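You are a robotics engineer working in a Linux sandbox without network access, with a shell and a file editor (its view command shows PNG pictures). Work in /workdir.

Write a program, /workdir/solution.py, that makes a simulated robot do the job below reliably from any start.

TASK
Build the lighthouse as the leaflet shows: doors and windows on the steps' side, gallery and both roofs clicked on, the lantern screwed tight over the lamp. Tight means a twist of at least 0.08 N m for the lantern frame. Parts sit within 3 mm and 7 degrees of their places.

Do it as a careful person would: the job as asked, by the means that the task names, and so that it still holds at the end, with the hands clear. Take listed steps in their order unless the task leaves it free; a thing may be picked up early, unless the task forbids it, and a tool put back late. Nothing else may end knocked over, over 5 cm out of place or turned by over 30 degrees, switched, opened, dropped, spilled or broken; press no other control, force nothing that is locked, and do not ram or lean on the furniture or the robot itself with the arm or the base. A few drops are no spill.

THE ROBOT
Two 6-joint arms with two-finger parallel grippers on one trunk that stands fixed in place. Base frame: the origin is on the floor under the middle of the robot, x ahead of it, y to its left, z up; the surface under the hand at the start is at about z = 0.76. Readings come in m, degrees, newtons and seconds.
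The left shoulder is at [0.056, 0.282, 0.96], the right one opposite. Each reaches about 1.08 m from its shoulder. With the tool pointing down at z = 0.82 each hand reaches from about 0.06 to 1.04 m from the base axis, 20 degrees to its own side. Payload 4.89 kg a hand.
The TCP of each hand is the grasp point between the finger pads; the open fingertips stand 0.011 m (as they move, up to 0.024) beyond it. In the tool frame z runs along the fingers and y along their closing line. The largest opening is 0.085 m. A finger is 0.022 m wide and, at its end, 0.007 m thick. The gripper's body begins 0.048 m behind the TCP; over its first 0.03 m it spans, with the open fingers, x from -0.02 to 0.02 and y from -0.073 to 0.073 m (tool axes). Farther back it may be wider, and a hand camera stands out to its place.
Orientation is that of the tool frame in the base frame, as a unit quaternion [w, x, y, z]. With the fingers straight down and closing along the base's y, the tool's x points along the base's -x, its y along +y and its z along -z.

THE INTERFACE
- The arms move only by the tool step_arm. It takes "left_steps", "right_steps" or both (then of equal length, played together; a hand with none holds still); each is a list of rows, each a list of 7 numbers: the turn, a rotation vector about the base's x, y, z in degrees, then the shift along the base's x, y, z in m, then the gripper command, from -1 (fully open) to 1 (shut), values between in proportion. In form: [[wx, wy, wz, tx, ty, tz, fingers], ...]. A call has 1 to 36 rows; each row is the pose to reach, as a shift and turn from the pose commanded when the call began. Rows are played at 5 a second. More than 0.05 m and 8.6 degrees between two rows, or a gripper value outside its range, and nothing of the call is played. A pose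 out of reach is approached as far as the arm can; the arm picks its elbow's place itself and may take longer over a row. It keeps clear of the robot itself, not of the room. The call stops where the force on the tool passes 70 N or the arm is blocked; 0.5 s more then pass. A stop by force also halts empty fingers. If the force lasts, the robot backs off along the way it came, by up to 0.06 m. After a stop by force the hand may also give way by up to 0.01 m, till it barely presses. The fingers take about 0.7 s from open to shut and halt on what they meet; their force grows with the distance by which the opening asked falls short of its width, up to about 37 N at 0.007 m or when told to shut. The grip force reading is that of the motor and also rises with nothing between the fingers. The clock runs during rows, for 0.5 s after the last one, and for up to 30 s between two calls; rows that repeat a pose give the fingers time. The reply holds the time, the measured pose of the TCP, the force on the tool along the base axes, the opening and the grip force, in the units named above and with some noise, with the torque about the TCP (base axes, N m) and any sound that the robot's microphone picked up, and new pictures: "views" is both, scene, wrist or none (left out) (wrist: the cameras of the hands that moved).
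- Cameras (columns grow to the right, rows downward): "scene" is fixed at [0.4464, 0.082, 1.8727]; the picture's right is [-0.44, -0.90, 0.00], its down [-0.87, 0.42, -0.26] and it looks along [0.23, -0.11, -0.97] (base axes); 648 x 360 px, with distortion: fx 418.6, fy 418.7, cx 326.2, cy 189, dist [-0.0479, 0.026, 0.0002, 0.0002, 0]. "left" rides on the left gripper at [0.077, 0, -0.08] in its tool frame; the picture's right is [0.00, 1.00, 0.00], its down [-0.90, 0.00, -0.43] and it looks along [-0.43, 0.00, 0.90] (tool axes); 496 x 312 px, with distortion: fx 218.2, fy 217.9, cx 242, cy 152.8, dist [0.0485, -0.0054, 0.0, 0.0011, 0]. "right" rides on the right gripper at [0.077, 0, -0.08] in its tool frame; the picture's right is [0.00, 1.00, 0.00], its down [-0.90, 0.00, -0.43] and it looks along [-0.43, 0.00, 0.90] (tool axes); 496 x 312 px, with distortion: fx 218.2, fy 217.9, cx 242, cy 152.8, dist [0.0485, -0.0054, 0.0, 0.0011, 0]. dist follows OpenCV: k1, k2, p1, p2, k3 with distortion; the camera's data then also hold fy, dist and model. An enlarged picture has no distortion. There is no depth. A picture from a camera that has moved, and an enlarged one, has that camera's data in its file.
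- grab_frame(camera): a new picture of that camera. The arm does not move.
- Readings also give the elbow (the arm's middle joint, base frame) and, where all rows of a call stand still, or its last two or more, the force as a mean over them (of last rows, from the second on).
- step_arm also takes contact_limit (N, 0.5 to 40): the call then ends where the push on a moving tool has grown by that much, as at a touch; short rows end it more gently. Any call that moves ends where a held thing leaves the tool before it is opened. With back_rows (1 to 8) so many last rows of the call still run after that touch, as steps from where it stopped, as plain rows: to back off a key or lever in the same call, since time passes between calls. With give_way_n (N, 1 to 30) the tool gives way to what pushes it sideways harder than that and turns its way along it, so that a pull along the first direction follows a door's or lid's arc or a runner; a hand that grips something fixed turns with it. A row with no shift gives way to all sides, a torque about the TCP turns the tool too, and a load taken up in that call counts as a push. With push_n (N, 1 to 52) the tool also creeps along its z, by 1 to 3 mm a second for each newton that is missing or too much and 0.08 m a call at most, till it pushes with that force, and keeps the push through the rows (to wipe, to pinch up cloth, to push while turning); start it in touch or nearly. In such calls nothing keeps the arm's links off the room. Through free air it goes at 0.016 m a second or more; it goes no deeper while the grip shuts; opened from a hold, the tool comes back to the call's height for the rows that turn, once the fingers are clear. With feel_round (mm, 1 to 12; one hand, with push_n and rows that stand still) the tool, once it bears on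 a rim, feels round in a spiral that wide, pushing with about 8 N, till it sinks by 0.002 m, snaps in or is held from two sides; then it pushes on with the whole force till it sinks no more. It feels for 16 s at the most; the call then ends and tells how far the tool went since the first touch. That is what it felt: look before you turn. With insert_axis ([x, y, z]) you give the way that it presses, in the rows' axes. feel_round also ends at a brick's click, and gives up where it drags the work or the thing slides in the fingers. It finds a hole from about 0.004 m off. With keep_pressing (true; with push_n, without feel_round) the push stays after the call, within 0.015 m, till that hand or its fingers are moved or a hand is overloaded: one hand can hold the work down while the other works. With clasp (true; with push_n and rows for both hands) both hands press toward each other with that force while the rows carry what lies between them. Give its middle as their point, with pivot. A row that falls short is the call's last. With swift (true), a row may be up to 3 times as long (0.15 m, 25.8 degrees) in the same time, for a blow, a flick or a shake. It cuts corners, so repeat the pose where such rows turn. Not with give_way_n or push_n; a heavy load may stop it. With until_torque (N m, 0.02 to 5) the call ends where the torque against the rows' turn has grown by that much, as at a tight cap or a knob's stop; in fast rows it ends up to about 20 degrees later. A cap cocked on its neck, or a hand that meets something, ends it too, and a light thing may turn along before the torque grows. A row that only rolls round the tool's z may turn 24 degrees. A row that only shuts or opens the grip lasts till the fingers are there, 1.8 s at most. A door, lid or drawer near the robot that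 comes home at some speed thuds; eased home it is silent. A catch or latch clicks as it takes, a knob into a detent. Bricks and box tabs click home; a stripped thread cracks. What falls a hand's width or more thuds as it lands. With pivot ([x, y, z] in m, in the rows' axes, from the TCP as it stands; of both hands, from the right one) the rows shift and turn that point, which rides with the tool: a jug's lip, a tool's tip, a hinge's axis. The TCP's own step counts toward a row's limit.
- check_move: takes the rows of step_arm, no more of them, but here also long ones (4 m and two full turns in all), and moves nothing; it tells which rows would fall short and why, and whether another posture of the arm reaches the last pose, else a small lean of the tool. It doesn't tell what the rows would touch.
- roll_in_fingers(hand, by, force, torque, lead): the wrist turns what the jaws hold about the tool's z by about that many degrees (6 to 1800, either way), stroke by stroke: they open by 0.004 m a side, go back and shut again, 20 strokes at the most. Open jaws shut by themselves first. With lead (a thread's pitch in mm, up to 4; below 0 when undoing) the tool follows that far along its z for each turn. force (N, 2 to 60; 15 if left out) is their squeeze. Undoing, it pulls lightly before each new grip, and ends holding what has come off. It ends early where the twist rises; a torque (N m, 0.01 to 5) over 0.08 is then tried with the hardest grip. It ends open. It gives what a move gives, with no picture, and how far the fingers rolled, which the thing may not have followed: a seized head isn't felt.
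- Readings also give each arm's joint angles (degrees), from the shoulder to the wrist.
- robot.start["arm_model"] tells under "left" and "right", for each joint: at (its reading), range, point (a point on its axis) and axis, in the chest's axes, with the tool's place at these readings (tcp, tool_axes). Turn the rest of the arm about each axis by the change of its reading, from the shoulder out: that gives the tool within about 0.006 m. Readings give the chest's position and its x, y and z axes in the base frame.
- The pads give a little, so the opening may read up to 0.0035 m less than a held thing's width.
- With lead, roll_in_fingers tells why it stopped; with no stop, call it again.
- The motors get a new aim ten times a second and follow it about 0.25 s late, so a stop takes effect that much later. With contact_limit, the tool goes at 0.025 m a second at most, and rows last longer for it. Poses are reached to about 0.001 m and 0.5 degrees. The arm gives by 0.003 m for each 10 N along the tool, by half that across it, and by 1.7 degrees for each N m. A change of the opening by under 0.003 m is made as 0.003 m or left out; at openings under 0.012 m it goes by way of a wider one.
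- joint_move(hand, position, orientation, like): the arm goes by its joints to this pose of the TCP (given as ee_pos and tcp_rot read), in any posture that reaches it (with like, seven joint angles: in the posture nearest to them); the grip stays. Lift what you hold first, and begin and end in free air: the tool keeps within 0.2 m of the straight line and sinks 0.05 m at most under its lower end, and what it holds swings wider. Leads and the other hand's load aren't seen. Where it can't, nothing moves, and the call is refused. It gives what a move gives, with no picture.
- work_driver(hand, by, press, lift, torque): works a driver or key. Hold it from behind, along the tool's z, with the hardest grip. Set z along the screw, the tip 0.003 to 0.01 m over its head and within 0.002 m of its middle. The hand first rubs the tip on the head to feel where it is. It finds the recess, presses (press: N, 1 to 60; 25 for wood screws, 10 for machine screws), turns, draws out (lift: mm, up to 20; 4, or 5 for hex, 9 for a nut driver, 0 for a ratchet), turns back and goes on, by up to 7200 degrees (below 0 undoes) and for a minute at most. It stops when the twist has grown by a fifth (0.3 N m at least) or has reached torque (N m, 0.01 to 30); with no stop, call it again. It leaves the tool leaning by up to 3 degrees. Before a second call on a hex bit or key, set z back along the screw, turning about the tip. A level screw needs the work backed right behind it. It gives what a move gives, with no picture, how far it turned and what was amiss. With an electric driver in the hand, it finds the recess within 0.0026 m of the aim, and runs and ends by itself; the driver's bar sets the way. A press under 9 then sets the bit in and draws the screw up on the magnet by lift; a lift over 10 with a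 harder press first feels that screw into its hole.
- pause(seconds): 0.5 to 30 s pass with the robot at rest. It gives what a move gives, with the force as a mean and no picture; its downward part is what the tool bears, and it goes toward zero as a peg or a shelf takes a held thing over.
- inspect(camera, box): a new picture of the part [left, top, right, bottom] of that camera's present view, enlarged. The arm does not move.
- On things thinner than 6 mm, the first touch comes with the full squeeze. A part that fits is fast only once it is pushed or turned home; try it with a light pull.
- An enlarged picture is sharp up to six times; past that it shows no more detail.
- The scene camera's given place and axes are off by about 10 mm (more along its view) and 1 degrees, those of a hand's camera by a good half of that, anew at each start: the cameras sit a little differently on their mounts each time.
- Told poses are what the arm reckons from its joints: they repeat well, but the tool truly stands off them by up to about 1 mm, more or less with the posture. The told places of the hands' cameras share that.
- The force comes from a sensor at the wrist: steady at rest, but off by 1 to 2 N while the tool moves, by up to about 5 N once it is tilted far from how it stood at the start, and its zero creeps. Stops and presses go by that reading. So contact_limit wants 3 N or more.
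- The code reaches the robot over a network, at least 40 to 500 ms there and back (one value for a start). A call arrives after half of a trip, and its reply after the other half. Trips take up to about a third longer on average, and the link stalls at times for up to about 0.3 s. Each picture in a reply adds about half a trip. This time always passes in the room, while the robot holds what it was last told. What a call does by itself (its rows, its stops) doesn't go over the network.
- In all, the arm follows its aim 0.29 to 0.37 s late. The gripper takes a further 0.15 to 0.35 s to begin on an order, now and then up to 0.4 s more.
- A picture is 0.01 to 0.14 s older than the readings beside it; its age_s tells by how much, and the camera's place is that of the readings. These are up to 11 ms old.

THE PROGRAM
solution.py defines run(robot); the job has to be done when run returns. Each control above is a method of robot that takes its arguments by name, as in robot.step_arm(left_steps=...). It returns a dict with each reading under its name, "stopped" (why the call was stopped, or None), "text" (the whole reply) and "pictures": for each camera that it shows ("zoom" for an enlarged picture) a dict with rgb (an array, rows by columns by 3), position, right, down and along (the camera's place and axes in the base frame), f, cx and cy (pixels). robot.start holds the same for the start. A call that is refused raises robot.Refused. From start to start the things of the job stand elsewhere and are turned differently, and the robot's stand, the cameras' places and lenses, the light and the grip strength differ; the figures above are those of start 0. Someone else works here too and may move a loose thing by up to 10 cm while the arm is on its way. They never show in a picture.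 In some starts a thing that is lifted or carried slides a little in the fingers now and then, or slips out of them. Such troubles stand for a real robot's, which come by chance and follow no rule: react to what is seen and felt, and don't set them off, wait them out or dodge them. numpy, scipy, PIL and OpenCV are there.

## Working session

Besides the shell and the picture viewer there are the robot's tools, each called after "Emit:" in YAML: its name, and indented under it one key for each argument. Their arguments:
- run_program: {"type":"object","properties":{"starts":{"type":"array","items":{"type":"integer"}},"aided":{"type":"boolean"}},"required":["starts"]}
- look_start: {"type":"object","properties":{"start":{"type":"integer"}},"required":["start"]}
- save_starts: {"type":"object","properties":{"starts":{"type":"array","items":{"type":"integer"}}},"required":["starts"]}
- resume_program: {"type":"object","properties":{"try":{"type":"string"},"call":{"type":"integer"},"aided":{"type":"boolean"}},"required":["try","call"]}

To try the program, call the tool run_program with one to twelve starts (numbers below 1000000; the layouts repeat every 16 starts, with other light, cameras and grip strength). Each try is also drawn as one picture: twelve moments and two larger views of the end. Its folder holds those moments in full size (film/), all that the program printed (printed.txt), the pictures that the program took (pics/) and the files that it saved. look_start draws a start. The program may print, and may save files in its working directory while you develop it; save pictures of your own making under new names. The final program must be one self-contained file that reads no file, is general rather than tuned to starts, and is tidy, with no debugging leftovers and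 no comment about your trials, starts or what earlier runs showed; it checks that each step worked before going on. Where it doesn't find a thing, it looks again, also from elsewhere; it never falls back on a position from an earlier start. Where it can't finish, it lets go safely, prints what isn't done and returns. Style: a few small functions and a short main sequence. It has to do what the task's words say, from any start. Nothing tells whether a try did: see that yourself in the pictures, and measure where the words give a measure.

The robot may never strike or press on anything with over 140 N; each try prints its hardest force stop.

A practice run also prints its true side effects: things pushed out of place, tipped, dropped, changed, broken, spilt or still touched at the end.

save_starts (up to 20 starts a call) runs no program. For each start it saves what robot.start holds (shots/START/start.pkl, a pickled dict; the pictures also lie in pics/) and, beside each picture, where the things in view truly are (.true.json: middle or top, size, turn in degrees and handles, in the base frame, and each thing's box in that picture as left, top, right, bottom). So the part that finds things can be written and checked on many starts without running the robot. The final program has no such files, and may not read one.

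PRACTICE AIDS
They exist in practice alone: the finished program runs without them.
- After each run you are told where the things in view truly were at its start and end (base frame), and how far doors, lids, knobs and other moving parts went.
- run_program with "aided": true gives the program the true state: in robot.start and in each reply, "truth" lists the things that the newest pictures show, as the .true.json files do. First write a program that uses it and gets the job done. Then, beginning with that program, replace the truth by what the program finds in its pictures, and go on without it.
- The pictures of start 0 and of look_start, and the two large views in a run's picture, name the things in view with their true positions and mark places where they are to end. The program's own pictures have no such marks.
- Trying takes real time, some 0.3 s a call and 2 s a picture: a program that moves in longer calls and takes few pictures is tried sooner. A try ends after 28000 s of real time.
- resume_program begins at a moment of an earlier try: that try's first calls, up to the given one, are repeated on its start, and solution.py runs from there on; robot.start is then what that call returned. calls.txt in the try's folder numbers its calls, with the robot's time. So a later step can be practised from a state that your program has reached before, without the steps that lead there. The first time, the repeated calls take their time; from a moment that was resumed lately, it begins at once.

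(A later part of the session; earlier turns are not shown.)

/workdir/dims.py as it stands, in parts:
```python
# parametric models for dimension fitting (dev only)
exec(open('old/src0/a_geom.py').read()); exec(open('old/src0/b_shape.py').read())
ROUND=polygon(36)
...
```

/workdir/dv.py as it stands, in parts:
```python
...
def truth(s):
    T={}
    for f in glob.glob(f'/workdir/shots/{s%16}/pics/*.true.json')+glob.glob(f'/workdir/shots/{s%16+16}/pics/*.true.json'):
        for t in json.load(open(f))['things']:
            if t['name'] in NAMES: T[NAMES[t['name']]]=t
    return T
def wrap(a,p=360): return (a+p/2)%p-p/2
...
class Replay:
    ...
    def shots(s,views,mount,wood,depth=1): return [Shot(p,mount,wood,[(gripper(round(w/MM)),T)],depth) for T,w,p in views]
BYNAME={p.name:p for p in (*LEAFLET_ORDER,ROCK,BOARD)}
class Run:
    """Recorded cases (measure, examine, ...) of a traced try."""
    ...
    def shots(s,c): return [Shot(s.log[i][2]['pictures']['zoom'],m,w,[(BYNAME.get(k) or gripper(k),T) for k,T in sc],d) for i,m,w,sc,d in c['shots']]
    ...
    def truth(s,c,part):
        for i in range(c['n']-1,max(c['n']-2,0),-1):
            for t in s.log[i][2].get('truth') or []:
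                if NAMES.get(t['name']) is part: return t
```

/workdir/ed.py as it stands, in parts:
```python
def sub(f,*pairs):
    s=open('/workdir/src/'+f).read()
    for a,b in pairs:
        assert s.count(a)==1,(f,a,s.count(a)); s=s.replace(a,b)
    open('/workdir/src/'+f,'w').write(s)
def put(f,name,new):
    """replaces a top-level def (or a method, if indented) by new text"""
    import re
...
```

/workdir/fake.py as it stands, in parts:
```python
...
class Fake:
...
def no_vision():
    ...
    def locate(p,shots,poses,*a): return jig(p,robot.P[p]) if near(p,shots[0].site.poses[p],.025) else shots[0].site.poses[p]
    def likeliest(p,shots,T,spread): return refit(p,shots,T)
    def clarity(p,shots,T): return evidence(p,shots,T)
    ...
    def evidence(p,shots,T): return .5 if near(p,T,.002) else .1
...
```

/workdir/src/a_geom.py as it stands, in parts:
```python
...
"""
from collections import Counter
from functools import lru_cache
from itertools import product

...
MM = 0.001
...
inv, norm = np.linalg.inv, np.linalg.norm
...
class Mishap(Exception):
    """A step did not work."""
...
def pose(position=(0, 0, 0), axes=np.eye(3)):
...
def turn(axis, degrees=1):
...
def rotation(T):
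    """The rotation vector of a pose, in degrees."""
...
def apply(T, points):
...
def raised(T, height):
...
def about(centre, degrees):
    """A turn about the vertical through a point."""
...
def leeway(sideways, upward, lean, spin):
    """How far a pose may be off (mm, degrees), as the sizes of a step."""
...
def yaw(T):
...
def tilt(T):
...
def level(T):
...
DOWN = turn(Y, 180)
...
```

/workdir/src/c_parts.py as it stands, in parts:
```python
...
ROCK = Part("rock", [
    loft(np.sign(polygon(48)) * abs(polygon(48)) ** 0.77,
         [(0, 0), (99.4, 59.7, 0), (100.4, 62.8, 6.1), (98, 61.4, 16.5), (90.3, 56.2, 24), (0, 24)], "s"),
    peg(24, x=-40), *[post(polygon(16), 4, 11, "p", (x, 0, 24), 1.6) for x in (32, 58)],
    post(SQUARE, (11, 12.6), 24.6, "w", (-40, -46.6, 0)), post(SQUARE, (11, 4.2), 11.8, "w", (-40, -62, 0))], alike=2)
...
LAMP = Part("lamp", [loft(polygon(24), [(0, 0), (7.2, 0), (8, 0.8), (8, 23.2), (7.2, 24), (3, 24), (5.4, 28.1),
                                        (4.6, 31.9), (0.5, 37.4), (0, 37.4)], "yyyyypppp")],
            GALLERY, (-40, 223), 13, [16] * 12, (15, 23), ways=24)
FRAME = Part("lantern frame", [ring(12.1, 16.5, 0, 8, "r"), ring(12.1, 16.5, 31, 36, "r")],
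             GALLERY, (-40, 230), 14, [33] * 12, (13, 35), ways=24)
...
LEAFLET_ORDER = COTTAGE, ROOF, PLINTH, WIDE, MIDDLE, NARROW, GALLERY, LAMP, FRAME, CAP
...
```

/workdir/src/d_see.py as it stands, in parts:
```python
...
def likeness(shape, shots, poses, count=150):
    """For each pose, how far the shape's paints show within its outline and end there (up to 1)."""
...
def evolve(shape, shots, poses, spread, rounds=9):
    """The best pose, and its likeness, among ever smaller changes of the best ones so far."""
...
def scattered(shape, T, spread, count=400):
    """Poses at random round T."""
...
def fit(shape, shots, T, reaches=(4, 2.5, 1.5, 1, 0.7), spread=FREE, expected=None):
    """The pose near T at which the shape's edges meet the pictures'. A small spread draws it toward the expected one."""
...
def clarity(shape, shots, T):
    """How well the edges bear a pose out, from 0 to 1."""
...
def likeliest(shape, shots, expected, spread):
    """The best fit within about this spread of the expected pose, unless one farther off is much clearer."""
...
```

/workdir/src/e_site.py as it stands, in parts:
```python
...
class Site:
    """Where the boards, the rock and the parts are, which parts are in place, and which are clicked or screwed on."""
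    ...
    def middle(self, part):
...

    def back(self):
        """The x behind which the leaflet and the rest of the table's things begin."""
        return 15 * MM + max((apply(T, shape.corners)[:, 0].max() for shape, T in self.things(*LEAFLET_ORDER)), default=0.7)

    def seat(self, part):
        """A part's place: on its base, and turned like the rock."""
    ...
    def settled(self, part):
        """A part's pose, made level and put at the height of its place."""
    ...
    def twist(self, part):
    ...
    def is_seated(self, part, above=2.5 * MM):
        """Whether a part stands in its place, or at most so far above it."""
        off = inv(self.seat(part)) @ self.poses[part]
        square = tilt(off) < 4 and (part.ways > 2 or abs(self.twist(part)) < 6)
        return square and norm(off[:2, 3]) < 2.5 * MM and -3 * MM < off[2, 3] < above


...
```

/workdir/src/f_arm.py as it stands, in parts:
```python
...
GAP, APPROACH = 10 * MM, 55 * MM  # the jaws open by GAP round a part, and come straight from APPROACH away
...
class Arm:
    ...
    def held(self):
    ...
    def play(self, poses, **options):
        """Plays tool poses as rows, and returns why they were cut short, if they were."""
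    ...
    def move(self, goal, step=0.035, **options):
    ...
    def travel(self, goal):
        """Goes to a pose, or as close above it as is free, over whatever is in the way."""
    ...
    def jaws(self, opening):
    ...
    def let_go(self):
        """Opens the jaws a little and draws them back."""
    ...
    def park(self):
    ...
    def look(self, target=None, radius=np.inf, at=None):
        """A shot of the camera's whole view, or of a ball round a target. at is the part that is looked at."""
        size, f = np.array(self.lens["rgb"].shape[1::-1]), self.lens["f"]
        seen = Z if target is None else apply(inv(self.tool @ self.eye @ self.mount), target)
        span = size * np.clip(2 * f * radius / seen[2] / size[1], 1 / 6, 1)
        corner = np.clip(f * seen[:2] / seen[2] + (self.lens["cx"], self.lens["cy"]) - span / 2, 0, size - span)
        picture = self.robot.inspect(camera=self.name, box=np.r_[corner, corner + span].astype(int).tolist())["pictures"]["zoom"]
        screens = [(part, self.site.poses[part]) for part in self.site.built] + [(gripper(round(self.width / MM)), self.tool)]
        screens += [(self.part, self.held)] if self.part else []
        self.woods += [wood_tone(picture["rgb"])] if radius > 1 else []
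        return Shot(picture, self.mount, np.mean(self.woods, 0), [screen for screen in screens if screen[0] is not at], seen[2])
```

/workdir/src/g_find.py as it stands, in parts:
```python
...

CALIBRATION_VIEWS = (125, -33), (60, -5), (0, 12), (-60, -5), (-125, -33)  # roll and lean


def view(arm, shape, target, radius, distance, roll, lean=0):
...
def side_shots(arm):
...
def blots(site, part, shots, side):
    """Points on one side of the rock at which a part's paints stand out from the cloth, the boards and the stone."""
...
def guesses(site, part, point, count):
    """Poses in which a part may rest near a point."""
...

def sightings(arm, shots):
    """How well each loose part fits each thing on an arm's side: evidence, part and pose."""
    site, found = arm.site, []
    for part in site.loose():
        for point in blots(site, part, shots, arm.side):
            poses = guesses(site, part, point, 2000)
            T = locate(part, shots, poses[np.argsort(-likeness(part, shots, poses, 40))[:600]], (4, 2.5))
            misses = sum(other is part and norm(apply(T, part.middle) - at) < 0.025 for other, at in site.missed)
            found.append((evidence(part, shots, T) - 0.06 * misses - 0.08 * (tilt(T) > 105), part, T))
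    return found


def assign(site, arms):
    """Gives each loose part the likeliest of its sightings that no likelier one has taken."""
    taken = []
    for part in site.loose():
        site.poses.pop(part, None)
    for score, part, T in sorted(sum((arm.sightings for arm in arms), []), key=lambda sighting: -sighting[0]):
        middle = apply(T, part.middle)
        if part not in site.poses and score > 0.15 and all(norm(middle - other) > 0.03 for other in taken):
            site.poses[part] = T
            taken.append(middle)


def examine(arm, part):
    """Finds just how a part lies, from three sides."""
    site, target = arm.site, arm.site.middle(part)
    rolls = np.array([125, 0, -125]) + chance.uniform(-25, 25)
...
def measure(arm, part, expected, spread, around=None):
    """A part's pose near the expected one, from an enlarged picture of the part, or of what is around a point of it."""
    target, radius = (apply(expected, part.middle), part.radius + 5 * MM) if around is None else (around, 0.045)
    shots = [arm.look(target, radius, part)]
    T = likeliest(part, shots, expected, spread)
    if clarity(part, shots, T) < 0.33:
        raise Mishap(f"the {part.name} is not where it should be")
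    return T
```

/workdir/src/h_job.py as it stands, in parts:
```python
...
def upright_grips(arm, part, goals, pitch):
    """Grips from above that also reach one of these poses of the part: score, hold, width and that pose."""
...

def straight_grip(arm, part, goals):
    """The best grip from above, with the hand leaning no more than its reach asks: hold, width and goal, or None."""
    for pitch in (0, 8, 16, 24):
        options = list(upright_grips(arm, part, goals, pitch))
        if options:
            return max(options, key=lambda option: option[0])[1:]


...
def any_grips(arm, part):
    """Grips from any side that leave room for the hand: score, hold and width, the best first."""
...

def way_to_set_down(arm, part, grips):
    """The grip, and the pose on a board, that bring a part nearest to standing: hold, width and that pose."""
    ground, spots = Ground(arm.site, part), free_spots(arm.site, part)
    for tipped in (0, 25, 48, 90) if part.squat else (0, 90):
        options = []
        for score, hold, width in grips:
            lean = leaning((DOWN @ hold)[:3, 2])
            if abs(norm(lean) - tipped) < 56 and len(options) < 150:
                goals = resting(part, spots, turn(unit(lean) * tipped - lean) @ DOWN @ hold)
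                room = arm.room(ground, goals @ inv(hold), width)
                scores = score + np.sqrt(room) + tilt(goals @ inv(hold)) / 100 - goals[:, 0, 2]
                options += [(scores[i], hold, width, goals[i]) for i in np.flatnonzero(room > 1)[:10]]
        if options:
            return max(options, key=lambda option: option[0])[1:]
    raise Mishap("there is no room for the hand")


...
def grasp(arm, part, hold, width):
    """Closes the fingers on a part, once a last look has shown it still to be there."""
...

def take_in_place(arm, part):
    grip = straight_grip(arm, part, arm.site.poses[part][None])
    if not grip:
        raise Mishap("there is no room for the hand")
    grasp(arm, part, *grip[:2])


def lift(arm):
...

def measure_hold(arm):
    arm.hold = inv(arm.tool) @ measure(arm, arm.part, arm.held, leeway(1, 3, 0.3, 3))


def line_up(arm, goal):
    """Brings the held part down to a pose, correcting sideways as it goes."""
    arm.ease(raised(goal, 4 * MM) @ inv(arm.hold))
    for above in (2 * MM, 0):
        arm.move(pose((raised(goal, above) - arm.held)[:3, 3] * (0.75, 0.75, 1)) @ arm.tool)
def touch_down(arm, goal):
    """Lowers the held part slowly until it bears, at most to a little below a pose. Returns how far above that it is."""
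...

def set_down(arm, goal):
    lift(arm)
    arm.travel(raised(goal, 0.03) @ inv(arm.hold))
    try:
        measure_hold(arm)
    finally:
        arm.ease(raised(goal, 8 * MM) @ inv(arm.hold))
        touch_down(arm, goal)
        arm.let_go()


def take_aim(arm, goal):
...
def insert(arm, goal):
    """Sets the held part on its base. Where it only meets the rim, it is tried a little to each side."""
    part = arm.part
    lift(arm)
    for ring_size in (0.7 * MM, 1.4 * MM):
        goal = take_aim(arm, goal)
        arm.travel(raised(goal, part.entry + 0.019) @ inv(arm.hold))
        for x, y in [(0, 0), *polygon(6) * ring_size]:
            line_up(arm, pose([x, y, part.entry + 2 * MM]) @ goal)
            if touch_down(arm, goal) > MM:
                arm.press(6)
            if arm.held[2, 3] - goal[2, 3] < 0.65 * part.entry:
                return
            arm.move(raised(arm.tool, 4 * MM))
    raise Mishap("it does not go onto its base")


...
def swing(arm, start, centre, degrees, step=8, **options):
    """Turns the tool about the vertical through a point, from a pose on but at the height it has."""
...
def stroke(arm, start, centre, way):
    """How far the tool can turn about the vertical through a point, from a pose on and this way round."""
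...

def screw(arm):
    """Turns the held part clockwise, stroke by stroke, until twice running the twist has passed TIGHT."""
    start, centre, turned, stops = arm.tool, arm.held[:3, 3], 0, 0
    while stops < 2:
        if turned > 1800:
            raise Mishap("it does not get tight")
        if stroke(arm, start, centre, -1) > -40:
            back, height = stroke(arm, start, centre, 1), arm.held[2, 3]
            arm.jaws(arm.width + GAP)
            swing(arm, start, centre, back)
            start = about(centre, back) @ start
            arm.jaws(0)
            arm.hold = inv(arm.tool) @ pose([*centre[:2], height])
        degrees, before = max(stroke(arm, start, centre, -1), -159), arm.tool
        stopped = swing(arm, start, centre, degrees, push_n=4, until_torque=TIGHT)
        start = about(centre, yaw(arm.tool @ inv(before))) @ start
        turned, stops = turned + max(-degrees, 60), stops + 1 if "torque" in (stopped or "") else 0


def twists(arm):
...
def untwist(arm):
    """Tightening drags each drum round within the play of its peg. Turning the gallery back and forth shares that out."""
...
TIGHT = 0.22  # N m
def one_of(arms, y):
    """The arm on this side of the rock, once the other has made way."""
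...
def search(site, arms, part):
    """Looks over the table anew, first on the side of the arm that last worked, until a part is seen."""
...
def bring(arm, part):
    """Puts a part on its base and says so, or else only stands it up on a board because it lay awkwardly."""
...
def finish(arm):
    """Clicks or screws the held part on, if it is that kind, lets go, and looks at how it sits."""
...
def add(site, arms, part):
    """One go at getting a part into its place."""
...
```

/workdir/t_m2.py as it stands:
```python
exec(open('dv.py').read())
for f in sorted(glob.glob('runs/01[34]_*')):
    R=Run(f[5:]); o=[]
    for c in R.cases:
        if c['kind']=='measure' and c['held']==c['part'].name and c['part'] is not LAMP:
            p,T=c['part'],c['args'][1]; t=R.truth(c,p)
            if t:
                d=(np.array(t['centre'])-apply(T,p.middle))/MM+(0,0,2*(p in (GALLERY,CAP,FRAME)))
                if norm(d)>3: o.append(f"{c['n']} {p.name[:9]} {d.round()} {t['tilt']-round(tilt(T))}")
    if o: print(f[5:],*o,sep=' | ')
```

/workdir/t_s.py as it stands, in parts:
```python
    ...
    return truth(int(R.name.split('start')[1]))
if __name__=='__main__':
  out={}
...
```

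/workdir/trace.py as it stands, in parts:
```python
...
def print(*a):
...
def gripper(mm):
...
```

View /workdir/v/a.png

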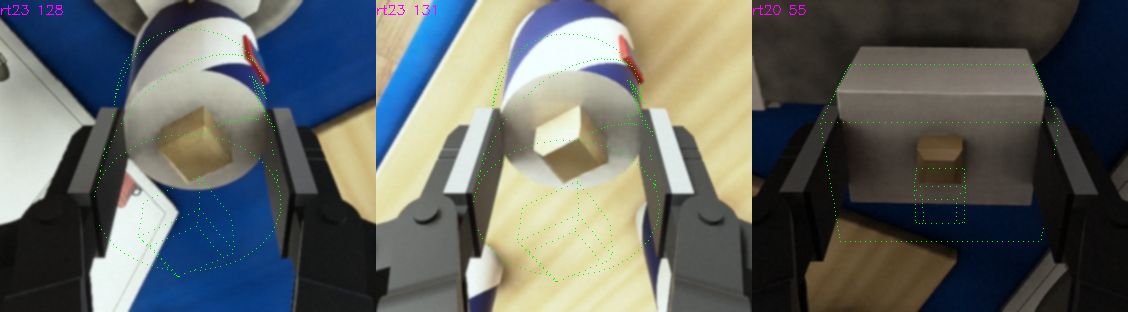

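```bash
cd /workdir && export OMP_NUM_THREADS=1 && python t_m2.py; grep -c slipped runs/01[34]_*/trace.txt | grep -v ":0"; cat t_log.py; cat > t3.py <<'E'
exec(open('dv.py').read())
for f in sorted(glob.glob('runs/01[34]_*')):
    R=Run(f[5:]); last=R.start; since=0
    for i,(n,k,r) in enumerate(R.log):
        if n!='step_arm': continue
        h='left' if 'left_steps' in k else 'right'; rows=np.array(k[h+'_steps'])
        since=since+1 if rows[0,6]==1 else 0
        if r['stopped'] and 'left the' in r['stopped']: print(f[5:],i+1,'call',since,'since grip; from z',last[h+'_ee_pos'],'to',r[h+'_ee_pos'],rows[-1,3:6],last[h+'_gripper_width'],r[h+'_gripper_width'],r['text'].partition('heard:')[2][:40].strip())
        last=r
E
python t3.py
```

```text
013_start22 | 55 cottage [ 1. -2. -3.] -1 | 78 cottage r [ 0.  0. -6.] 2
013_start23 | 181 middle dr [ 0. -1. -4.] 0
014_start20 | 55 cottage [ -0.  -0. -14.] 1 | 58 cottage [  0.   0. -14.] 1 | 281 gallery [ 1. -0. -4.] 0
014_start23 | 77 cottage r [-1. -1. -4.] 0 | 104 plinth [ 1.  1. -3.] 1 | 128 wide drum [ -1.  -0. -30.] 0 | 131 wide drum [ -1.   0. -30.] 1 | 135 wide drum [  0.   0. -30.] 1 | 139 wide drum [ -1.   0. -30.] 1
014_start25 | 105 plinth [-0.  1. -4.] 0
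runs/013_start23/trace.txt:2
runs/014_start23/trace.txt:1
runs/014_start25/trace.txt:1
exec(open('dv.py').read())
R=Run(sys.argv[1])
for i in range(int(sys.argv[2])-1,int(sys.argv[3])):
    n,k,r=R.log[i]
    if n=='inspect': print(i+1,'look'); continue
    h=[x for x in k if x.endswith('_steps')][0][:-6]
    print(i+1,h[0],len(k[h+'_steps']),'t',r['t'],(np.array(r[h+'_ee_pos'])*1000).round(),'w',r[h+'_gripper_width'],'g',r[h+'_grip_force'],'F',r[h+'_force'],(r['stopped'] or '')[:70],r['text'].partition('heard:')[2][:30])
013_start23 152 call 3 since grip; from z [0.6856, 0.1783, 0.8414] to [0.7607, 0.0431, 0.9171] [ 0.12 -0.22  0.1 ] 0.0432 0.0 
013_start23 203 call 3 since grip; from z [0.7631, 0.2723, 0.8421] to [0.7904, 0.1367, 0.9312] [ 0.03 -0.17  0.11] 0.036 0.002 thud
stopped in row 17 (left hand): the
014_start23 142 call 14 since grip; from z [0.6735, 0.3278, 0.8708] to [0.6669, 0.3259, 0.8457] [-0.01 -0.   -0.03] 0.0455 0.0223 
014_start25 174 call 3 since grip; from z [0.5268, 0.5345, 0.8408] to [0.6018, 0.1896, 0.9502] [ 0.11 -0.51  0.15] 0.0367 0.0 thud
stopped in row 12 (left hand): the
```

```bash
cd /workdir && export OMP_NUM_THREADS=1 && grep -h -B4 twists runs/014_start16/trace.txt | cut -c1-170; for s in 20 23 24 25 31; do echo $s; grep -h twists runs/014_start$s/trace.txt | tr '\n' ' '; echo; done; grep -h twists runs/013_*/trace.txt
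```

```text
  #313 measure galler d [-0.63 -2.36  0.22] [ 0. -0.  0.] 0.64
  #314 measure wide d d [0.98 1.87 0.  ] [ 0.   -0.   -7.12] 0.72
  #315 measure middle d [1.27 1.21 0.  ] [ -0.    -0.   -11.44] 0.59
  #316 measure narrow d [ 0.19  1.21 -0.  ] [  0.   -0.  -15.3] 0.61
  #316 twists [ -6.88 -11.51 -15.4 ]
--
  #327 measure galler d [-0.06  0.03  0.46] [ 0. -0. -0.] 0.63
  #328 measure wide d d [-0.81 -1.79 -0.  ] [0.  0.  9.3] 0.67
  #329 measure middle d [-0.64 -2.12 -0.  ] [ 0.    0.   13.07] 0.65
  #330 measure narrow d [-0.65 -2.38 -0.  ] [-0.   -0.   -7.07] 0.40
  #330 twists [  2.41   1.56 -22.47]
--
  #341 measure galler d [-1.22 -1.02  0.38] [ 0. -0. -0.] 0.62
  #342 measure wide d d [1.35 0.23 0.  ] [ 0.   -0.    5.48] 0.63
  #343 measure middle d [1.63 0.11 0.  ] [0.   0.   8.83] 0.56
  #344 measure narrow d [ 0.97 -0.01  0.  ] [ 0.    0.   29.44] 0.55
  #344 twists [ 7.89 10.38  6.97]
--
  #355 measure galler d [-0.9  -0.33  0.38] [ 0. -0. -0.] 0.62
  #356 measure wide d d [-0.63 -0.09 -0.  ] [ 0.    0.   -2.32] 0.67
  #357 measure middle d [-0.95  0.5  -0.  ] [ 0.   -0.   -5.62] 0.57
  #358 measure narrow d [-0.66  0.71 -0.  ] [-0.   -0.   -7.12] 0.57
  #358 twists [ 5.57  4.76 -0.15]
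--
  #369 measure galler d [-0.03 -1.32  0.42] [ 0. -0.  0.] 0.62
  #370 measure wide d d [-0.63  0.51  0.  ] [ 0.   -0.   -2.16] 0.63
  #371 measure middle d [-0.58  0.49 -0.  ] [ 0.    0.   -2.34] 0.60
  #372 measure narrow d [-0.67  0.25 -0.  ] [ 0.    0.   -1.92] 0.56
  #372 twists [ 3.41  2.43 -2.07]
20
  #379 twists [ -6.78 -10.8  -15.74]   #393 twists [ 2.07  1.78 -0.26] 
23
  #488 twists [ -7.52 -11.67 -14.66]   #503 twists [-0.15  0.4  -2.04] 
24
  #420 twists [ -7.32 -10.78 -14.44]   #434 twists [-0.04  1.38 -2.86] 
25
  #308 twists [ -6.63 -10.48 -14.6 ]   #322 twists [ 1.38  0.75 -1.79] 
31
  #351 twists [ -6.81 -10.01 -14.51]   #365 twists [ 0.36  1.52 -2.34] 
  #414 twists [ -5.1   -8.61 -10.95]
  #428 twists [ 2.36  1.86 -1.8 ]
```

```bash
cd /workdir && export OMP_NUM_THREADS=1 && cp -r src old/src_014 && python - <<'E'
from ed import *
sub('a_geom.py',("from collections import Counter\n","from collections import Counter\nfrom contextlib import suppress\n"))
put('d_see.py','likeliest','''def likeliest(shape, shots, expected, spread, drops=()):
    """The best fit within about this spread of the expected pose, unless one farther off or lower is much clearer."""
    wide = leeway(4, 4, 10, 10)
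    rivals = [(0.18, fit(shape, shots, evolve(shape, shots, scattered(shape, expected, wide), wide / 2, 6)[1]))]
    for drop in (0, *drops):
        centre = raised(expected, -drop)
        starts = [centre, *scattered(shape, centre, spread, 3 if drop else 8)]
        rivals += [(0.08 * bool(drop), fit(shape, shots, T, spread=spread, expected=centre)) for T in starts]
    return max(rivals, key=lambda rival: clarity(shape, shots, rival[1]) - rival[0])[1]
''')
sub('g_find.py',("T = likeliest(part, shots, expected, spread)","T = likeliest(part, shots, expected, spread, SLIDES if part is arm.part else ())"),
 ("(-125, -33)  # roll and lean\n","(-125, -33)  # roll and lean\nSLIDES = np.arange(7, 36, 7) * MM  # how far a held part may have slid down in the fingers\n"))
sub('e_site.py',("norm(off[:2, 3]) < 2.5 * MM","norm(off[:2, 3]) < 4 * MM"))
E
cat > t_m.py <<'E'
exec(open('dv.py').read())
def spread_of(c):
    a=c['args']; sp=a[2] if len(a)>2 and np.shape(a[2])==(6,) and isinstance(a[2],np.ndarray) and a[2][3]<.5 and len(a[2])==6 else None
    if c['held']==c['part'].name: return leeway(1,3,.3,3),'held'
    if sp is not None:
        return sp,{(1.5,0,0):'base',(1.5,1.5,0):'twist',(1,0,8):'twist',(1,2,4):'placed',(1.5,.2,2):'pre'}.get((round(sp[0]/MM,1),round(sp[2]/MM,1),round(np.degrees(sp[5]))),'other')
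    return leeway(1.5,.2,0,2),'old'
for f in sys.argv[2:]:
    R=Run(f)
    for c in R.cases:
        if c['kind']!='measure': continue
        p,T=c['part'],c['args'][1]; sp,kind=spread_of(c)
        if not any(k in kind+p.name for k in sys.argv[1].split(',')): continue
        sh=R.shots(c); t0=time.time(); r=likeliest(p,sh,T,sp,SLIDES if kind=='held' else ()); A=level(c['tool']@DOWN)[:3,:3]; t=R.truth(c,p)
        tr=((np.array(t['centre'])-apply(T,p.middle))@A/MM).round(1) if t else None
        d=((apply(r,p.middle)-apply(T,p.middle))@A/MM).round(1); cl=clarity(p,sh,r)
        if 'QUIET' in os.environ and cl>.45 and c['result'] is not None and norm(apply(r,p.middle)-apply(c['result'],p.middle))<.6*MM: continue
        print(f[-2:],c['n'],kind,p.name[:9],d,(rotation(r@inv(T))@A).round(0),'%.2f'%cl,'true',tr,t and t['tilt'],'%.1fs'%(time.time()-t0))
E
(QUIET=1 python t_m.py held 014_start{16,17,18,19,20,23} > o1.txt &  QUIET=1 python t_m.py held 014_start{24,25,28,29,30,31} > o2.txt; wait); cat o1.txt o2.txt
```

```text
20 55 held cottage [  0.4  -0.1 -13.7] [ 0.  0. -1.] 0.71 true [  0.1  -0.2 -13.7] 1 0.9s
20 58 held cottage [  0.2  -0.8 -13.8] [ 0. -0. -1.] 0.64 true [ -0.2  -0.1 -13.9] 1 0.7s
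23 128 held wide drum [ -0.3   1.7 -29.1] [-0. -0.  1.] 0.55 true [ -0.7   0.6 -30. ] 0 2.3s
23 131 held wide drum [ -1.7   1.2 -29.9] [0. 0. 1.] 0.52 true [ -0.5  -0.3 -30.4] 1 1.9s
23 135 held wide drum [ -1.4   1.2 -30.3] [-0.  0.  1.] 0.51 true [ -0.    0.4 -30.2] 1 1.6s
23 139 held wide drum [ -1.7   1.1 -30.3] [-0.  0.  2.] 0.50 true [ -0.5  -0.5 -30.3] 1 1.9s
24 241 held lamp [-0.2  0.9 -0.4] [0. 0. 0.] 0.44 true [ 0.3  1.  -0.7] 0 1.3s
25 243 held lamp [-0.1 -1.4  0. ] [ 0.  0. -0.] 0.43 true [-0.8 -1.3 -1. ] 1 1.3s
```

```bash
cd /workdir && export OMP_NUM_THREADS=1 && python - <<'E'
from ed import *
put('h_job.py','straight_grip','''def straight_grip(arm, part, goals, pitches):
    """The best grip from above, at the first of these pitches of the hand that has one: hold, width and goal, or None."""
    for pitch in pitches:
        options = list(upright_grips(arm, part, goals, pitch))
        if options:
            return max(options, key=lambda option: option[0])[1:]
''')
put('h_job.py','take_in_place','''def take_in_place(arm, part):
    """Grips a part to turn or press it where it is. If the hand can't stand upright, leaning far gives it most play."""
    grip = straight_grip(arm, part, arm.site.poses[part][None], (0, 24, 16, 8))
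    if not grip:
        raise Mishap("there is no room for the hand")
    grasp(arm, part, *grip[:2])
''')
put('h_job.py','lift','')
put('h_job.py','measure_hold','''def measure_hold(arm):
    arm.hold = inv(arm.tool) @ measure(arm, arm.part, arm.held, leeway(1, 3, 0.3, 3))


def lift(arm):
    arm.move(raised(arm.tool, 0.035), 0.01)
    measure_hold(arm)
''')
put('h_job.py','set_down','''def set_down(arm, goal):
    """Puts the held part down on a board. Where its hold can't be measured, touch alone tells when it is down."""
    with suppress(Mishap):
        measure_hold(arm)
    arm.travel(raised(goal, 0.035) @ inv(arm.hold))
    with suppress(Mishap):
        measure_hold(arm)
    if not arm.move(raised(goal, 8 * MM) @ inv(arm.hold), 4 * MM, contact_limit=8):
        touch_down(arm, goal)
    arm.let_go()
''')
sub('h_job.py',("    part = arm.part\n    lift(arm)\n    for ring_size","    part = arm.part\n    for ring_size"))
print(open('src/h_job.py').read()[-5200:])
E
```

```text
avel(arm.viewpoint(site.middle(MIDDLE), 0.28, chance.uniform(-30, 30), 25))
    shift = (measure(arm, GALLERY, site.poses[GALLERY], leeway(1.5, 1.5, 0, 0)) - site.poses[GALLERY])[:3, 3]
    for part in (WIDE, MIDDLE, NARROW):
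        site.poses[part] = pose(-shift) @ measure(arm, part, pose(shift) @ site.poses[part], leeway(1, 0, 0, 8))
    return np.array([site.twist(part) for part in (WIDE, MIDDLE, NARROW)])


def untwist(arm):
    """Tightening drags each drum round within the play of its peg. Turning the gallery back and forth shares that out."""
    site = arm.site
    for _ in range(4):
        turned = twists(arm)
        if abs(turned).max() < 4.5:
            return
        take_in_place(arm, GALLERY)
        for degrees in (9 - turned[-1], -11):
            swing(arm, arm.tool, arm.held[:3, 3], degrees, 3)
        arm.let_go()
    raise Mishap("the drums stay twisted")


# ---------------------------------------------------------------- the job

TIGHT = 0.22  # N m


def one_of(arms, y):
    """The arm on this side of the rock, once the other has made way."""
    left, right = arms
    arm, other = (left, right) if y > 0 else (right, left)
    other.park()
    return arm


def insist(step, *variants):
    """Tries a step with one set of arguments after another, until it works."""
    for variant in variants[:-1]:
        try:
            return step(*variant)
        except Mishap as trouble:
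            print(f"Trying again: {trouble}.")
    return step(*variants[-1])


def get_bearings(arm, x, y):
    arm.site.poses.pop(ROCK, None)
    spot_rock(arm, x, y)
    calibrate(arm)


def first_survey(arm):
    shots = side_shots(arm)
    arm.site.boards.append(find_board(arm, shots))
    arm.sightings = sightings(arm, shots)


def search(site, arms, part):
    """Looks over the table anew, first on the side of the arm that last worked, until a part is seen."""
    for arm in sorted(arms, key=lambda arm: -arm.readings["t"]):
        one_of(arms, arm.side)
        arm.sightings = sightings(arm, side_shots(arm))
        assign(site, arms)
        if any(other is part and score > 0.35 and T is site.poses.get(part) for score, other, T in arm.sightings):
            return
    if part not in site.poses:
        raise Mishap("it is not to be seen")


def bring(arm, part):
    """Puts a part on its base and says so, or else only stands it up on a board because it lay awkwardly."""
    site = arm.site
    grip = straight_grip(arm, part, site.seat(part) @ turn(Z, np.arange(part.ways) * 360 / part.ways))
    try:
        hold, width, goal = grip or way_to_set_down(arm, part, any_grips(arm, part))
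        grasp(arm, part, hold, width)
    except Mishap:
        del site.poses[part]
        raise
    (insert if grip else set_down)(arm, goal)
    return bool(grip)


def finish(arm):
    """Clicks or screws the held part on, if it is that kind, lets go, and looks at how it sits."""
    site, part = arm.site, arm.part
    try:
        if part.clicks:
            click(arm)
        elif part is FRAME:
            screw(arm)
    finally:
        arm.let_go()
    site.fast.add(part)
    site.poses[part] = measure(arm, part, site.settled(part), leeway(1, 2, 1, 4))


def add(site, arms, part):
    """One go at getting a part into its place."""
    if part not in site.poses:
        search(site, arms, part)
    arm = one_of(arms, (site.middle(part) - site.middle(ROCK))[1])
    examine(arm, part)
    to_fasten = part.clicks or part is FRAME
    if not site.is_seated(part) or (to_fasten and part not in site.fast):
        site.fast.discard(part)
        if to_fasten and site.is_seated(part, 0.65 * part.entry):
            take_in_place(arm, part)
        elif not bring(arm, part):
            return
        finish(arm)
    if not site.is_seated(part):
        raise Mishap("it does not sit as it should")
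    site.poses[part] = site.settled(part)
    site.built.append(part)
    if part is FRAME:
        insist(untwist, [arm], [arm])


def free_hand(arm):
    if arm.part:
        set_down(arm, way_to_set_down(arm, arm.part, [(0, arm.hold, arm.width)])[2])


def build(site, arms):
    for arm in arms:
        insist(get_bearings, *[(one_of(arms, arm.side), x, y) for x, y in ((0.7, 0), (0.6, -0.15), (0.75, 0.15))])
        insist(first_survey, [arm], [arm], [arm])
    assign(site, arms)
    goes = Counter()
    while site.loose() and goes[site.loose()[0]] < 10:
        part = site.loose()[0]
        goes[part] += 1
        try:
            for arm in arms:
                free_hand(arm)
            add(site, arms, part)
        except Mishap as trouble:
            print(f"The {part.name}: {trouble}.")


def run(robot):
    site = Site()
    arms = Arm(robot, site, "left", 1), Arm(robot, site, "right", -1)
    for step, *arguments in [(build, site, arms), *((step, arm) for step in (free_hand, Arm.park) for arm in arms)]:
        try:
            step(*arguments)
        except Mishap as trouble:
            print(f"Gave up: {trouble}.")
    missing = ", ".join(part.name for part in LEAFLET_ORDER if part not in site.built or not site.is_seated(part))
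    print(f"Not done: {missing}." if missing else "The lighthouse is built.")
```

```bash
cd /workdir && export OMP_NUM_THREADS=1 && python - <<'E'
from ed import *
put('h_job.py','measure_hold','''def measure_hold(arm):
    """Measures how the held part sits in the fingers, and says whether that could be seen."""
    with suppress(Mishap):
        arm.hold = inv(arm.tool) @ measure(arm, arm.part, arm.held, leeway(1, 3, 0.3, 3))
        return True
''')
put('h_job.py','set_down','''def set_down(arm, goal):
    lift(arm)
    arm.travel(raised(goal, 0.035) @ inv(arm.hold))
    measure_hold(arm)
    if not arm.move(raised(goal, 8 * MM) @ inv(arm.hold), 4 * MM, contact_limit=8):
        touch_down(arm, goal)
    arm.let_go()
''')
sub('h_job.py',("    part = arm.part\n    for ring_size","    part = arm.part\n    lift(arm)\n    for ring_size"),
 ("    measure_hold(arm)\n    try:\n        site.poses[part.base]","    if not measure_hold(arm):\n        raise Mishap(\"it is not in the fingers as it should be\")\n    try:\n        site.poses[part.base]"))
put('h_job.py','screw','''def screw(arm):
    """Turns the held part clockwise, stroke by stroke, until three times running the twist has passed TIGHT."""
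    start, centre, turned, stops = arm.tool, arm.held[:3, 3], 0, 0
    while stops < 3:
        if turned > 2000:
            raise Mishap("it does not get tight")
        if stroke(arm, start, centre, -1) > -45:
            back, height = stroke(arm, start, centre, 1), arm.held[2, 3]
            arm.jaws(arm.width + GAP)
            swing(arm, start, centre, back)
            start = about(centre, back) @ start
            arm.jaws(0)
            arm.hold = inv(arm.tool) @ pose([*centre[:2], height])
        before = arm.tool
        stopped = swing(arm, start, centre, max(stroke(arm, start, centre, -1), -159), push_n=4, until_torque=TIGHT)
        degrees = yaw(arm.tool @ inv(before))
        start, turned = about(centre, degrees) @ start, turned + max(-degrees, 30)
        stops = stops + 1 if "torque" in (stopped or "") else 0
''')
sub('h_job.py',("""        site.poses[part] = pose(-shift) @ measure(arm, part, pose(shift) @ site.poses[part], leeway(1, 0, 0, 8))
""","""        expected = pose(shift) @ site.poses[part] @ turn(Z, site.twist(part.base) - site.twist(part))
        site.poses[part] = pose(-shift) @ measure(arm, part, expected, leeway(1, 0, 0, 6))
"""))
put('h_job.py','one_of','''def one_of(arms, y):
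    """The arm on this side, once the other has made way."""
    left, right = arms
    arm, other = (left, right) if y > 0 else (right, left)
    other.park()
    return arm
''')
put('h_job.py','search','''def search(site, arms, part):
    """Looks over the table anew, first on the side of the arm that last worked, until a part is clearly seen."""
    for arm in sorted(arms, key=lambda arm: -arm.readings["t"]):
        one_of(arms, arm.side)
        arm.sightings = sightings(arm, side_shots(arm))
        if assign(site, arms).get(part, 0) > 0.33:
            return
    if part not in site.poses:
        raise Mishap("it is not to be seen")
''')
put('h_job.py','bring','''def bring(arm, part):
    """Puts a part on its base, or else only stands it up on a board because it lay awkwardly."""
    site = arm.site
    grip = straight_grip(arm, part, site.seat(part) @ turn(Z, np.arange(part.ways) * 360 / part.ways), (0, 8, 16, 24))
    try:
        hold, width, goal = grip or way_to_set_down(arm, part, any_grips(arm, part))
        grasp(arm, part, hold, width)
    except Mishap:
        del site.poses[part]
        raise
    (insert if grip else set_down)(arm, goal)
    if grip and part is FRAME and tilt(arm.tool) < 175:  # a hand at the end of its reach has too short a stroke
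        arm.let_go()
''')
put('h_job.py','add','''def add(site, arms, part):
    """One go at getting a part into its place."""
    if part not in site.poses:
        search(site, arms, part)
    arm = one_of(arms, site.middle(part)[1])
    examine(arm, part)
    to_fasten = part.clicks or part is FRAME
    if not site.is_seated(part) or (to_fasten and part not in site.fast):
        site.fast.discard(part)
        (take_in_place if to_fasten and site.is_seated(part, 0.65 * part.entry) else bring)(arm, part)
        if not arm.part:
            return
        finish(arm)
    if not site.is_seated(part):
        raise Mishap("it does not sit as it should")
    site.poses[part] = site.settled(part)
    if part is FRAME:
        untwist(arm)
    site.built.append(part)
''')
sub('h_job.py',("""    missing = ", ".join(part.name for part in LEAFLET_ORDER if part not in site.built or not site.is_seated(part))""","""    missing = ", ".join(part.name for part in site.loose())"""),
 ("goes[site.loose()[0]] < 10","goes[site.loose()[0]] < 12"))
sub('f_arm.py',("""        screens = [(part, self.site.poses[part]) for part in self.site.built] + [(gripper(round(self.width / MM)), self.tool)]
        screens += [(self.part, self.held)] if self.part else []
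""","""        screens = [(part, T) for part, T in self.site.poses.items() if part in {*self.site.built, *self.site.fast}]
        screens += [(gripper(round(self.width / MM)), self.tool)] + ([(self.part, self.held)] if self.part else [])
"""))
put('g_find.py','sightings','''def sightings(arm, shots):
    """How well each loose part fits each thing on an arm's side: evidence, part and pose. Overturned is unlikely."""
    site, found = arm.site, []
    for part in site.loose():
        for point in blots(site, part, shots, arm.side):
            poses = guesses(site, part, point, 2000)
            T = locate(part, shots, poses[np.argsort(-likeness(part, shots, poses, 40))[:600]], (4, 2.5))
            found.append((evidence(part, shots, T) - 0.08 * (tilt(T) > 105), part, T))
    return found
''')
put('g_find.py','assign','''def assign(site, arms):
    """Gives each loose part the likeliest of its sightings that no likelier one has taken, and returns their scores.

    The part whose turn it is may also have fallen into its place, which the views of the table don't show.
    """
    loose, scores = site.loose(), {}
    options = [(0.25, loose[0], site.seat(loose[0])), *(sighting for arm in arms for sighting in arm.sightings)]
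    options = [(score - 0.06 * site.misses(part, T), part, T) for score, part, T in options]
    site.poses = {part: T for part, T in site.poses.items() if part not in loose}
    for score, part, T in sorted(options, key=lambda option: -option[0]):
        free = all(norm(apply(T, part.middle) - site.middle(other)) > 0.03 for other in scores)
        if free and score > 0.15 and part not in site.poses:
            site.poses[part], scores[part] = T, score
    return scores
''')
sub('e_site.py',("    def back(self):","""    def misses(self, part, T):
        return sum(other is part and norm(apply(T, part.middle) - point) < 0.025 for other, point in self.missed)

    def back(self):"""))
E
FAST=1 python fake.py 0,1,2,3,4,5,6,7,8,9,10,11,12,13,14,15 2>&1 | grep -v "world" | cut -c1-200
```

```text
== 0 BAD ['cottage', 'cottage roof', 'plinth', 'wide drum', 'middle drum', 'narrow drum', 'gallery', 'lamp', 'lantern frame', 'pointed roof'] t=86 calls=27 pics=22 {} 5s
Traceback (most recent call last):
  File "/workdir/fake.py", line 187, in <module>
    try: run(robot)
         ~~~^^^^^^^
  File "/workdir/src/h_job.py", line 400, in run
    step(*arguments)
    ~~~~^^^^^^^^^^^^
  File "/workdir/src/h_job.py", line 390, in build
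    add(site, arms, part)
    ~~~^^^^^^^^^^^^^^^^^^
  File "/workdir/src/h_job.py", line 361, in add
    (take_in_place if to_fasten and site.is_seated(part, 0.65 * part.entry) else bring)(arm, part)
    ~~~~~~~~~~~~~~~~~~~~~~~~~~~~~~~~~~~~~~~~~~~~~~~~~~~~~~~~~~~~~~~~~~~~~~~~~~~~~~~~~~~^^^^^^^^^^^
  File "/workdir/src/h_job.py", line 329, in bring
    grasp(arm, part, hold, width)
    ~~~~~^^^^^^^^^^^^^^^^^^^^^^^^
  File "/workdir/src/h_job.py", line 106, in grasp
    site.poses[part] = measure(arm, part, site.poses[part], leeway(1.5, 0.2, 0, 2))
                       ~~~~~~~^^^^^^^^^^^^^^^^^^^^^^^^^^^^^^^^^^^^^^^^^^^^^^^^^^^^^
  File "/workdir/src/g_find.py", line 132, in measure
    T = likeliest(part, shots, expected, spread, SLIDES if part is arm.part else ())
TypeError: no_vision.<locals>.likeliest() takes 4 positional arguments but 5 were given
```

```bash
cd /workdir && export OMP_NUM_THREADS=1 && sed -i 's/def likeliest(p,shots,T,spread): return/def likeliest(p,shots,T,spread,*a): return/' fake.py && (FAST=1 python fake.py 0,1,2,3,4,5,6,7 > o1.txt 2>&1 & FAST=1 python fake.py 8,9,10,11,12,13,14,15 > o2.txt 2>&1; wait); cat o1.txt o2.txt | grep -v "is built" | cut -c1-200
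```

```text
== 0 OK t=641 calls=241 pics=107 {} 26s
   [world 326s] released tilted narrow drum 89.85253389600555
== 1 OK t=711 calls=269 pics=119 {'released tilted': 1} 37s
== 2 OK t=627 calls=240 pics=107 {} 26s
== 3 OK t=663 calls=255 pics=113 {} 32s
== 4 OK t=614 calls=235 pics=107 {} 25s
== 5 OK t=626 calls=238 pics=107 {} 26s
== 6 OK t=696 calls=264 pics=117 {} 33s
== 7 OK t=716 calls=303 pics=117 {} 35s
== 8 OK t=652 calls=248 pics=111 {} 27s
== 9 OK t=625 calls=237 pics=107 {} 27s
== 10 OK t=634 calls=244 pics=107 {} 26s
== 11 OK t=612 calls=235 pics=107 {} 26s
== 12 OK t=647 calls=246 pics=111 {} 27s
   [world 424s] released tilted lamp 89.76722210015461
== 13 OK t=707 calls=267 pics=119 {'released tilted': 1} 35s
   [world 422s] released tilted lamp 89.90191225986018
== 14 OK t=701 calls=264 pics=119 {'released tilted': 1} 34s
   [world 451s] released tilted lantern frame 25.125099382225567
== 15 OK t=697 calls=279 pics=113 {'released tilted': 1} 31s
```

```bash
cd /workdir && export OMP_NUM_THREADS=1 && cat > t_e.py <<'E'
exec(open('dv.py').read())
def site_of(c):
    site=Site(); site.poses={BYNAME[k]:T for k,T in c['poses'].items()}; site.boards=c['boards']; site.built=[BYNAME[k] for k in c['built']]; site.table=site.poses[ROCK][2,3]; return site
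class Stub: pass
def rerun(R,c):
    global view,posture
    p=c['part']; a=Stub(); a.site=site_of(c); a.side=1; a.tool=c['tool']; sh=R.shots(c); q=list(sh)
    view=lambda *k: q.pop(0); got=[]
    global front_found
    ff=front_found
    def keep(*k): got.append(ff(*k)); return got[-1]
    front_found=keep
    try: examine(a,p); ok='ok'
    except Mishap as e: ok=str(e)[:9]
    finally: front_found=ff
    return sh,ok,*got[-1]
if __name__=='__main__':
  for f in sys.argv[2:]:
    f,_,ns=f.partition(':'); R=Run(f)
    for c in R.cases:
        if c['kind']!='examine' or not any(k in c['part'].name for k in sys.argv[1].split(',')) or len(c['shots'])!=3 or (ns and str(c['n']) not in ns.split(',')): continue
        p=c['part']; t0=time.time(); sh,ok,T,lead=rerun(R,c); t=R.truth(c,p); target=apply(c['poses'][p.name],p.middle)
        there=t and norm(t['centre']-target)<.025; d=(np.array(t['centre'])-apply(T,p.middle))/MM if t else np.full(3,99.)
        good=there and norm(d[:2])<2.5 and abs(d[2])<(8 if p is LAMP else 3.5) and abs(wrap(tilt(T)-t['tilt']))<4
        ev=np.array([evidence(p,[s],T) for s in sh])
        print('GOOD' if good else 'WRONG' if there else 'absent',ok,f[2:3],f[-2:],c['n'],p.name[:9].replace(' ','_'),d.round(1),round(tilt(T)),t and t['tilt'],ev,'cl %.2f lead %.0f %.0fs'%(clarity(p,sh,T),lead,time.time()-t0),flush=True)
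E
(python t_e.py "" 013_start{16,17,21} 014_start{16,17,18,19,20,23} > o1.txt &  python t_e.py "" 013_start{22,23,29} 014_start{24,25,28,29,30,31} > o2.txt; wait); cat o1.txt o2.txt > e1.txt; grep -c "GOOD ok" e1.txt; grep -v "GOOD ok" e1.txt | cut -c1-150
```

```text
186
absent it is not 3 16 299 lamp [  66.4  -53.8 -243.4] 33 90 [-0.06  0.12 -0.01] cl 0.18 lead inf 4s
absent ok 3 16 394 lamp [0.2 0.5 0.1] 89 90 [0.52 0.52 0.57] cl 0.53 lead inf 2s
absent it is not 3 16 438 lamp [  14.6  -92.8 -264.4] 36 90 [-0.04  0.04  0.02] cl 0.14 lead inf 4s
absent it is not 3 21 345 lamp [-118.9   38.  -241.8] 37 90 [0.06 0.02 0.07] cl 0.13 lead inf 4s
absent it is not 4 16 220 lamp [ 284.6 -394.5    8.2] 39 0 [ 0.06 -0.01  0.07] cl 0.08 lead inf 2s
absent it is not 4 18 221 lamp [224.6 264.7  27.4] 90 0 [0.08 0.04 0.07] cl 0.14 lead inf 2s
absent it is not 4 19 168 narrow_dr [-173.3  724.8  -16.1] 15 94 [0.11 0.06 0.16] cl 0.12 lead 29 3s
absent it is not 4 19 297 lamp [198.6 160.9  22.4] 85 0 [0.09 0.02 0.09] cl 0.14 lead inf 3s
absent it is not 4 20 213 gallery [-115.9 -307.1   11.4] 157 0 [0.24 0.09 0.15] cl 0.12 lead inf 5s
absent it is not 4 20 233 gallery [-95.6 255.3  13.6] 157 0 [0.17 0.2  0.2 ] cl 0.21 lead inf 5s
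absent it is not 4 20 253 gallery [-116.1  221.4   17.6] 163 0 [0.23 0.17 0.19] cl 0.18 lead inf 5s
absent it is not 4 20 400 pointed_r [-111.2 -178.    13.1] 103 0 [-0.06  0.42  0.22] cl 0.28 lead inf 4s
WRONG ok 3 22 531 pointed_r [-11.8   4.8  20.5] 120 0 [0.3  0.3  0.35] cl 0.35 lead inf 6s
absent it is not 3 29 59 cottage [-154.7 -514.1   11.6] 18 0 [0.22 0.15 0.21] cl 0.25 lead 99 2s
absent it is not 3 29 199 narrow_dr [-172.7  214.9   19.7] 18 0 [0.14 0.09 0.04] cl 0.06 lead 12 6s
absent it is not 4 24 195 gallery [ 378.5 -421.    -2.5] 136 0 [0.05 0.1  0.11] cl 0.15 lead inf 5s
WRONG it is not 4 25 352 pointed_r [ 3.4  3.9 11.3] 80 17 [0.24 0.3  0.34] cl 0.20 lead inf 3s
WRONG ok 4 25 369 pointed_r [  6.  -10.4  10.4] 98 17 [0.32 0.31 0.31] cl 0.20 lead inf 2s
absent it is not 4 31 193 gallery [-162.4  361.     5.8] 172 29 [0.23 0.15 0.19] cl 0.18 lead inf 5s
absent it is not 4 31 212 gallery [-148.  -743.5  -30.5] 106 29 [0.05 0.12 0.18] cl 0.18 lead inf 5s
```

```bash
cd /workdir && export OMP_NUM_THREADS=1 && python - <<'E'
import re,collections
d=collections.defaultdict(list)
for l in open('e1.txt'):
    if l.startswith('GOOD ok'):
        w=l.split(); ev=[float(x) for x in re.findall(r'\[(.*?)\]',l)[1].split()]; d[w[5]].append((min(ev),float(l.split('cl ')[1].split()[0]),w[2]+w[3]+':'+w[4]))
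for k,v in d.items(): print(k,len(v),'min ev',sorted(v)[:3],'min cl',sorted(x[1] for x in v)[:3])
E
grep pointed e1.txt | cut -c1-140; PAINT=1 COLS=6 python t_v.py 014_start25:352,369 013_start22:531
```

```text
cottage 18 min ev [(0.42, 0.46, '418:46'), (0.42, 0.6, '424:46'), (0.42, 0.62, '420:46')] min cl [0.46, 0.51, 0.56]
cottage_r 17 min ev [(0.57, 0.63, '323:70'), (0.59, 0.68, '420:91'), (0.65, 0.69, '430:69')] min cl [0.63, 0.65, 0.68]
plinth 18 min ev [(0.42, 0.53, '323:97'), (0.47, 0.58, '424:96'), (0.48, 0.55, '419:95')] min cl [0.53, 0.55, 0.55]
wide_drum 18 min ev [(0.4, 0.53, '425:120'), (0.42, 0.54, '418:122'), (0.43, 0.55, '423:154')] min cl [0.53, 0.54, 0.54]
middle_dr 19 min ev [(0.37, 0.59, '329:176'), (0.37, 0.6, '420:166'), (0.39, 0.51, '425:143')] min cl [0.51, 0.51, 0.53]
narrow_dr 25 min ev [(0.35, 0.52, '323:223'), (0.37, 0.57, '329:211'), (0.39, 0.54, '423:203')] min cl [0.49, 0.49, 0.5]
gallery 17 min ev [(0.3, 0.6, '423:230'), (0.34, 0.66, '322:215'), (0.35, 0.65, '419:232')] min cl [0.54, 0.56, 0.56]
lamp 28 min ev [(0.36, 0.6, '322:266'), (0.45, 0.44, '316:321'), (0.45, 0.51, '323:314')] min cl [0.4, 0.42, 0.43]
lantern_f 13 min ev [(0.49, 0.66, '420:373'), (0.52, 0.71, '423:449'), (0.53, 0.74, '424:405')] min cl [0.66, 0.68, 0.71]
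pointed_r 13 min ev [(0.36, 0.64, '322:479'), (0.37, 0.64, '322:528'), (0.37, 0.66, '322:495')] min cl [0.57, 0.63, 0.63]
GOOD ok 4 16 378 pointed_r [ 0.4 -0.1 -1.3] 0 0 [0.65 0.67 0.67] cl 0.83 lead inf 3s
absent it is not 4 20 400 pointed_r [-111.2 -178.    13.1] 103 0 [-0.06  0.42  0.22] cl 0.28 lead inf 4s
GOOD ok 4 20 420 pointed_r [ 0.5 -0.2 -1. ] 0 0 [0.53 0.48 0.53] cl 0.63 lead inf 2s
GOOD ok 4 23 510 pointed_r [-0.4 -0.4 -1.5] 0 0 [0.51 0.54 0.55] cl 0.66 lead inf 3s
GOOD ok 3 22 435 pointed_r [-0.2  0.7 -1.6] 0 0 [0.6 0.6 0.6] cl 0.78 lead inf 2s
GOOD ok 3 22 463 pointed_r [-1.   0.3 -0.6] 1 0 [0.4  0.52 0.41] cl 0.68 lead inf 5s
GOOD ok 3 22 479 pointed_r [-1.2  0.3 -0.8] 0 0 [0.41 0.47 0.36] cl 0.64 lead inf 6s
GOOD ok 3 22 495 pointed_r [-0.3 -0.  -0.9] 0 0 [0.37 0.49 0.41] cl 0.66 lead inf 6s
GOOD ok 3 22 511 pointed_r [-0.5  0.2 -0.9] 0 0 [0.41 0.46 0.38] cl 0.65 lead inf 6s
GOOD ok 3 22 528 pointed_r [-0.8  0.5 -1. ] 1 0 [0.37 0.48 0.37] cl 0.64 lead inf 6s
WRONG ok 3 22 531 pointed_r [-11.8   4.8  20.5] 120 0 [0.3  0.3  0.35] cl 0.35 lead inf 6s
GOOD ok 4 24 442 pointed_r [ 0.1 -0.4  0. ] 28 25 [0.48 0.46 0.54] cl 0.57 lead inf 3s
GOOD ok 4 25 329 pointed_r [-0.4 -0.3 -1.8] 17 17 [0.49 0.54 0.46] cl 0.63 lead inf 2s
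WRONG it is not 4 25 352 pointed_r [ 3.4  3.9 11.3] 80 17 [0.24 0.3  0.34] cl 0.20 lead inf 3s
WRONG ok 4 25 369 pointed_r [  6.  -10.4  10.4] 98 17 [0.32 0.31 0.31] cl 0.20 lead inf 2s
GOOD ok 4 25 384 pointed_r [-0.4  0.  -1.7] 17 17 [0.44 0.55 0.52] cl 0.65 lead inf 1s
GOOD ok 4 31 372 pointed_r [-0.6 -0.1 -1.5] 19 20 [0.52 0.55 0.46] cl 0.63 lead inf 2s
014_start25:352,369 352 [-1.  2.  3.] (17, -166.0) (37, -5)
014_start25:352,369 369 [-10.  -3.  12.] (17, -166.0) (111, -66)
013_start22:531 531 [-1.  1. -1.] (0, 172.0) (0, 64)
```

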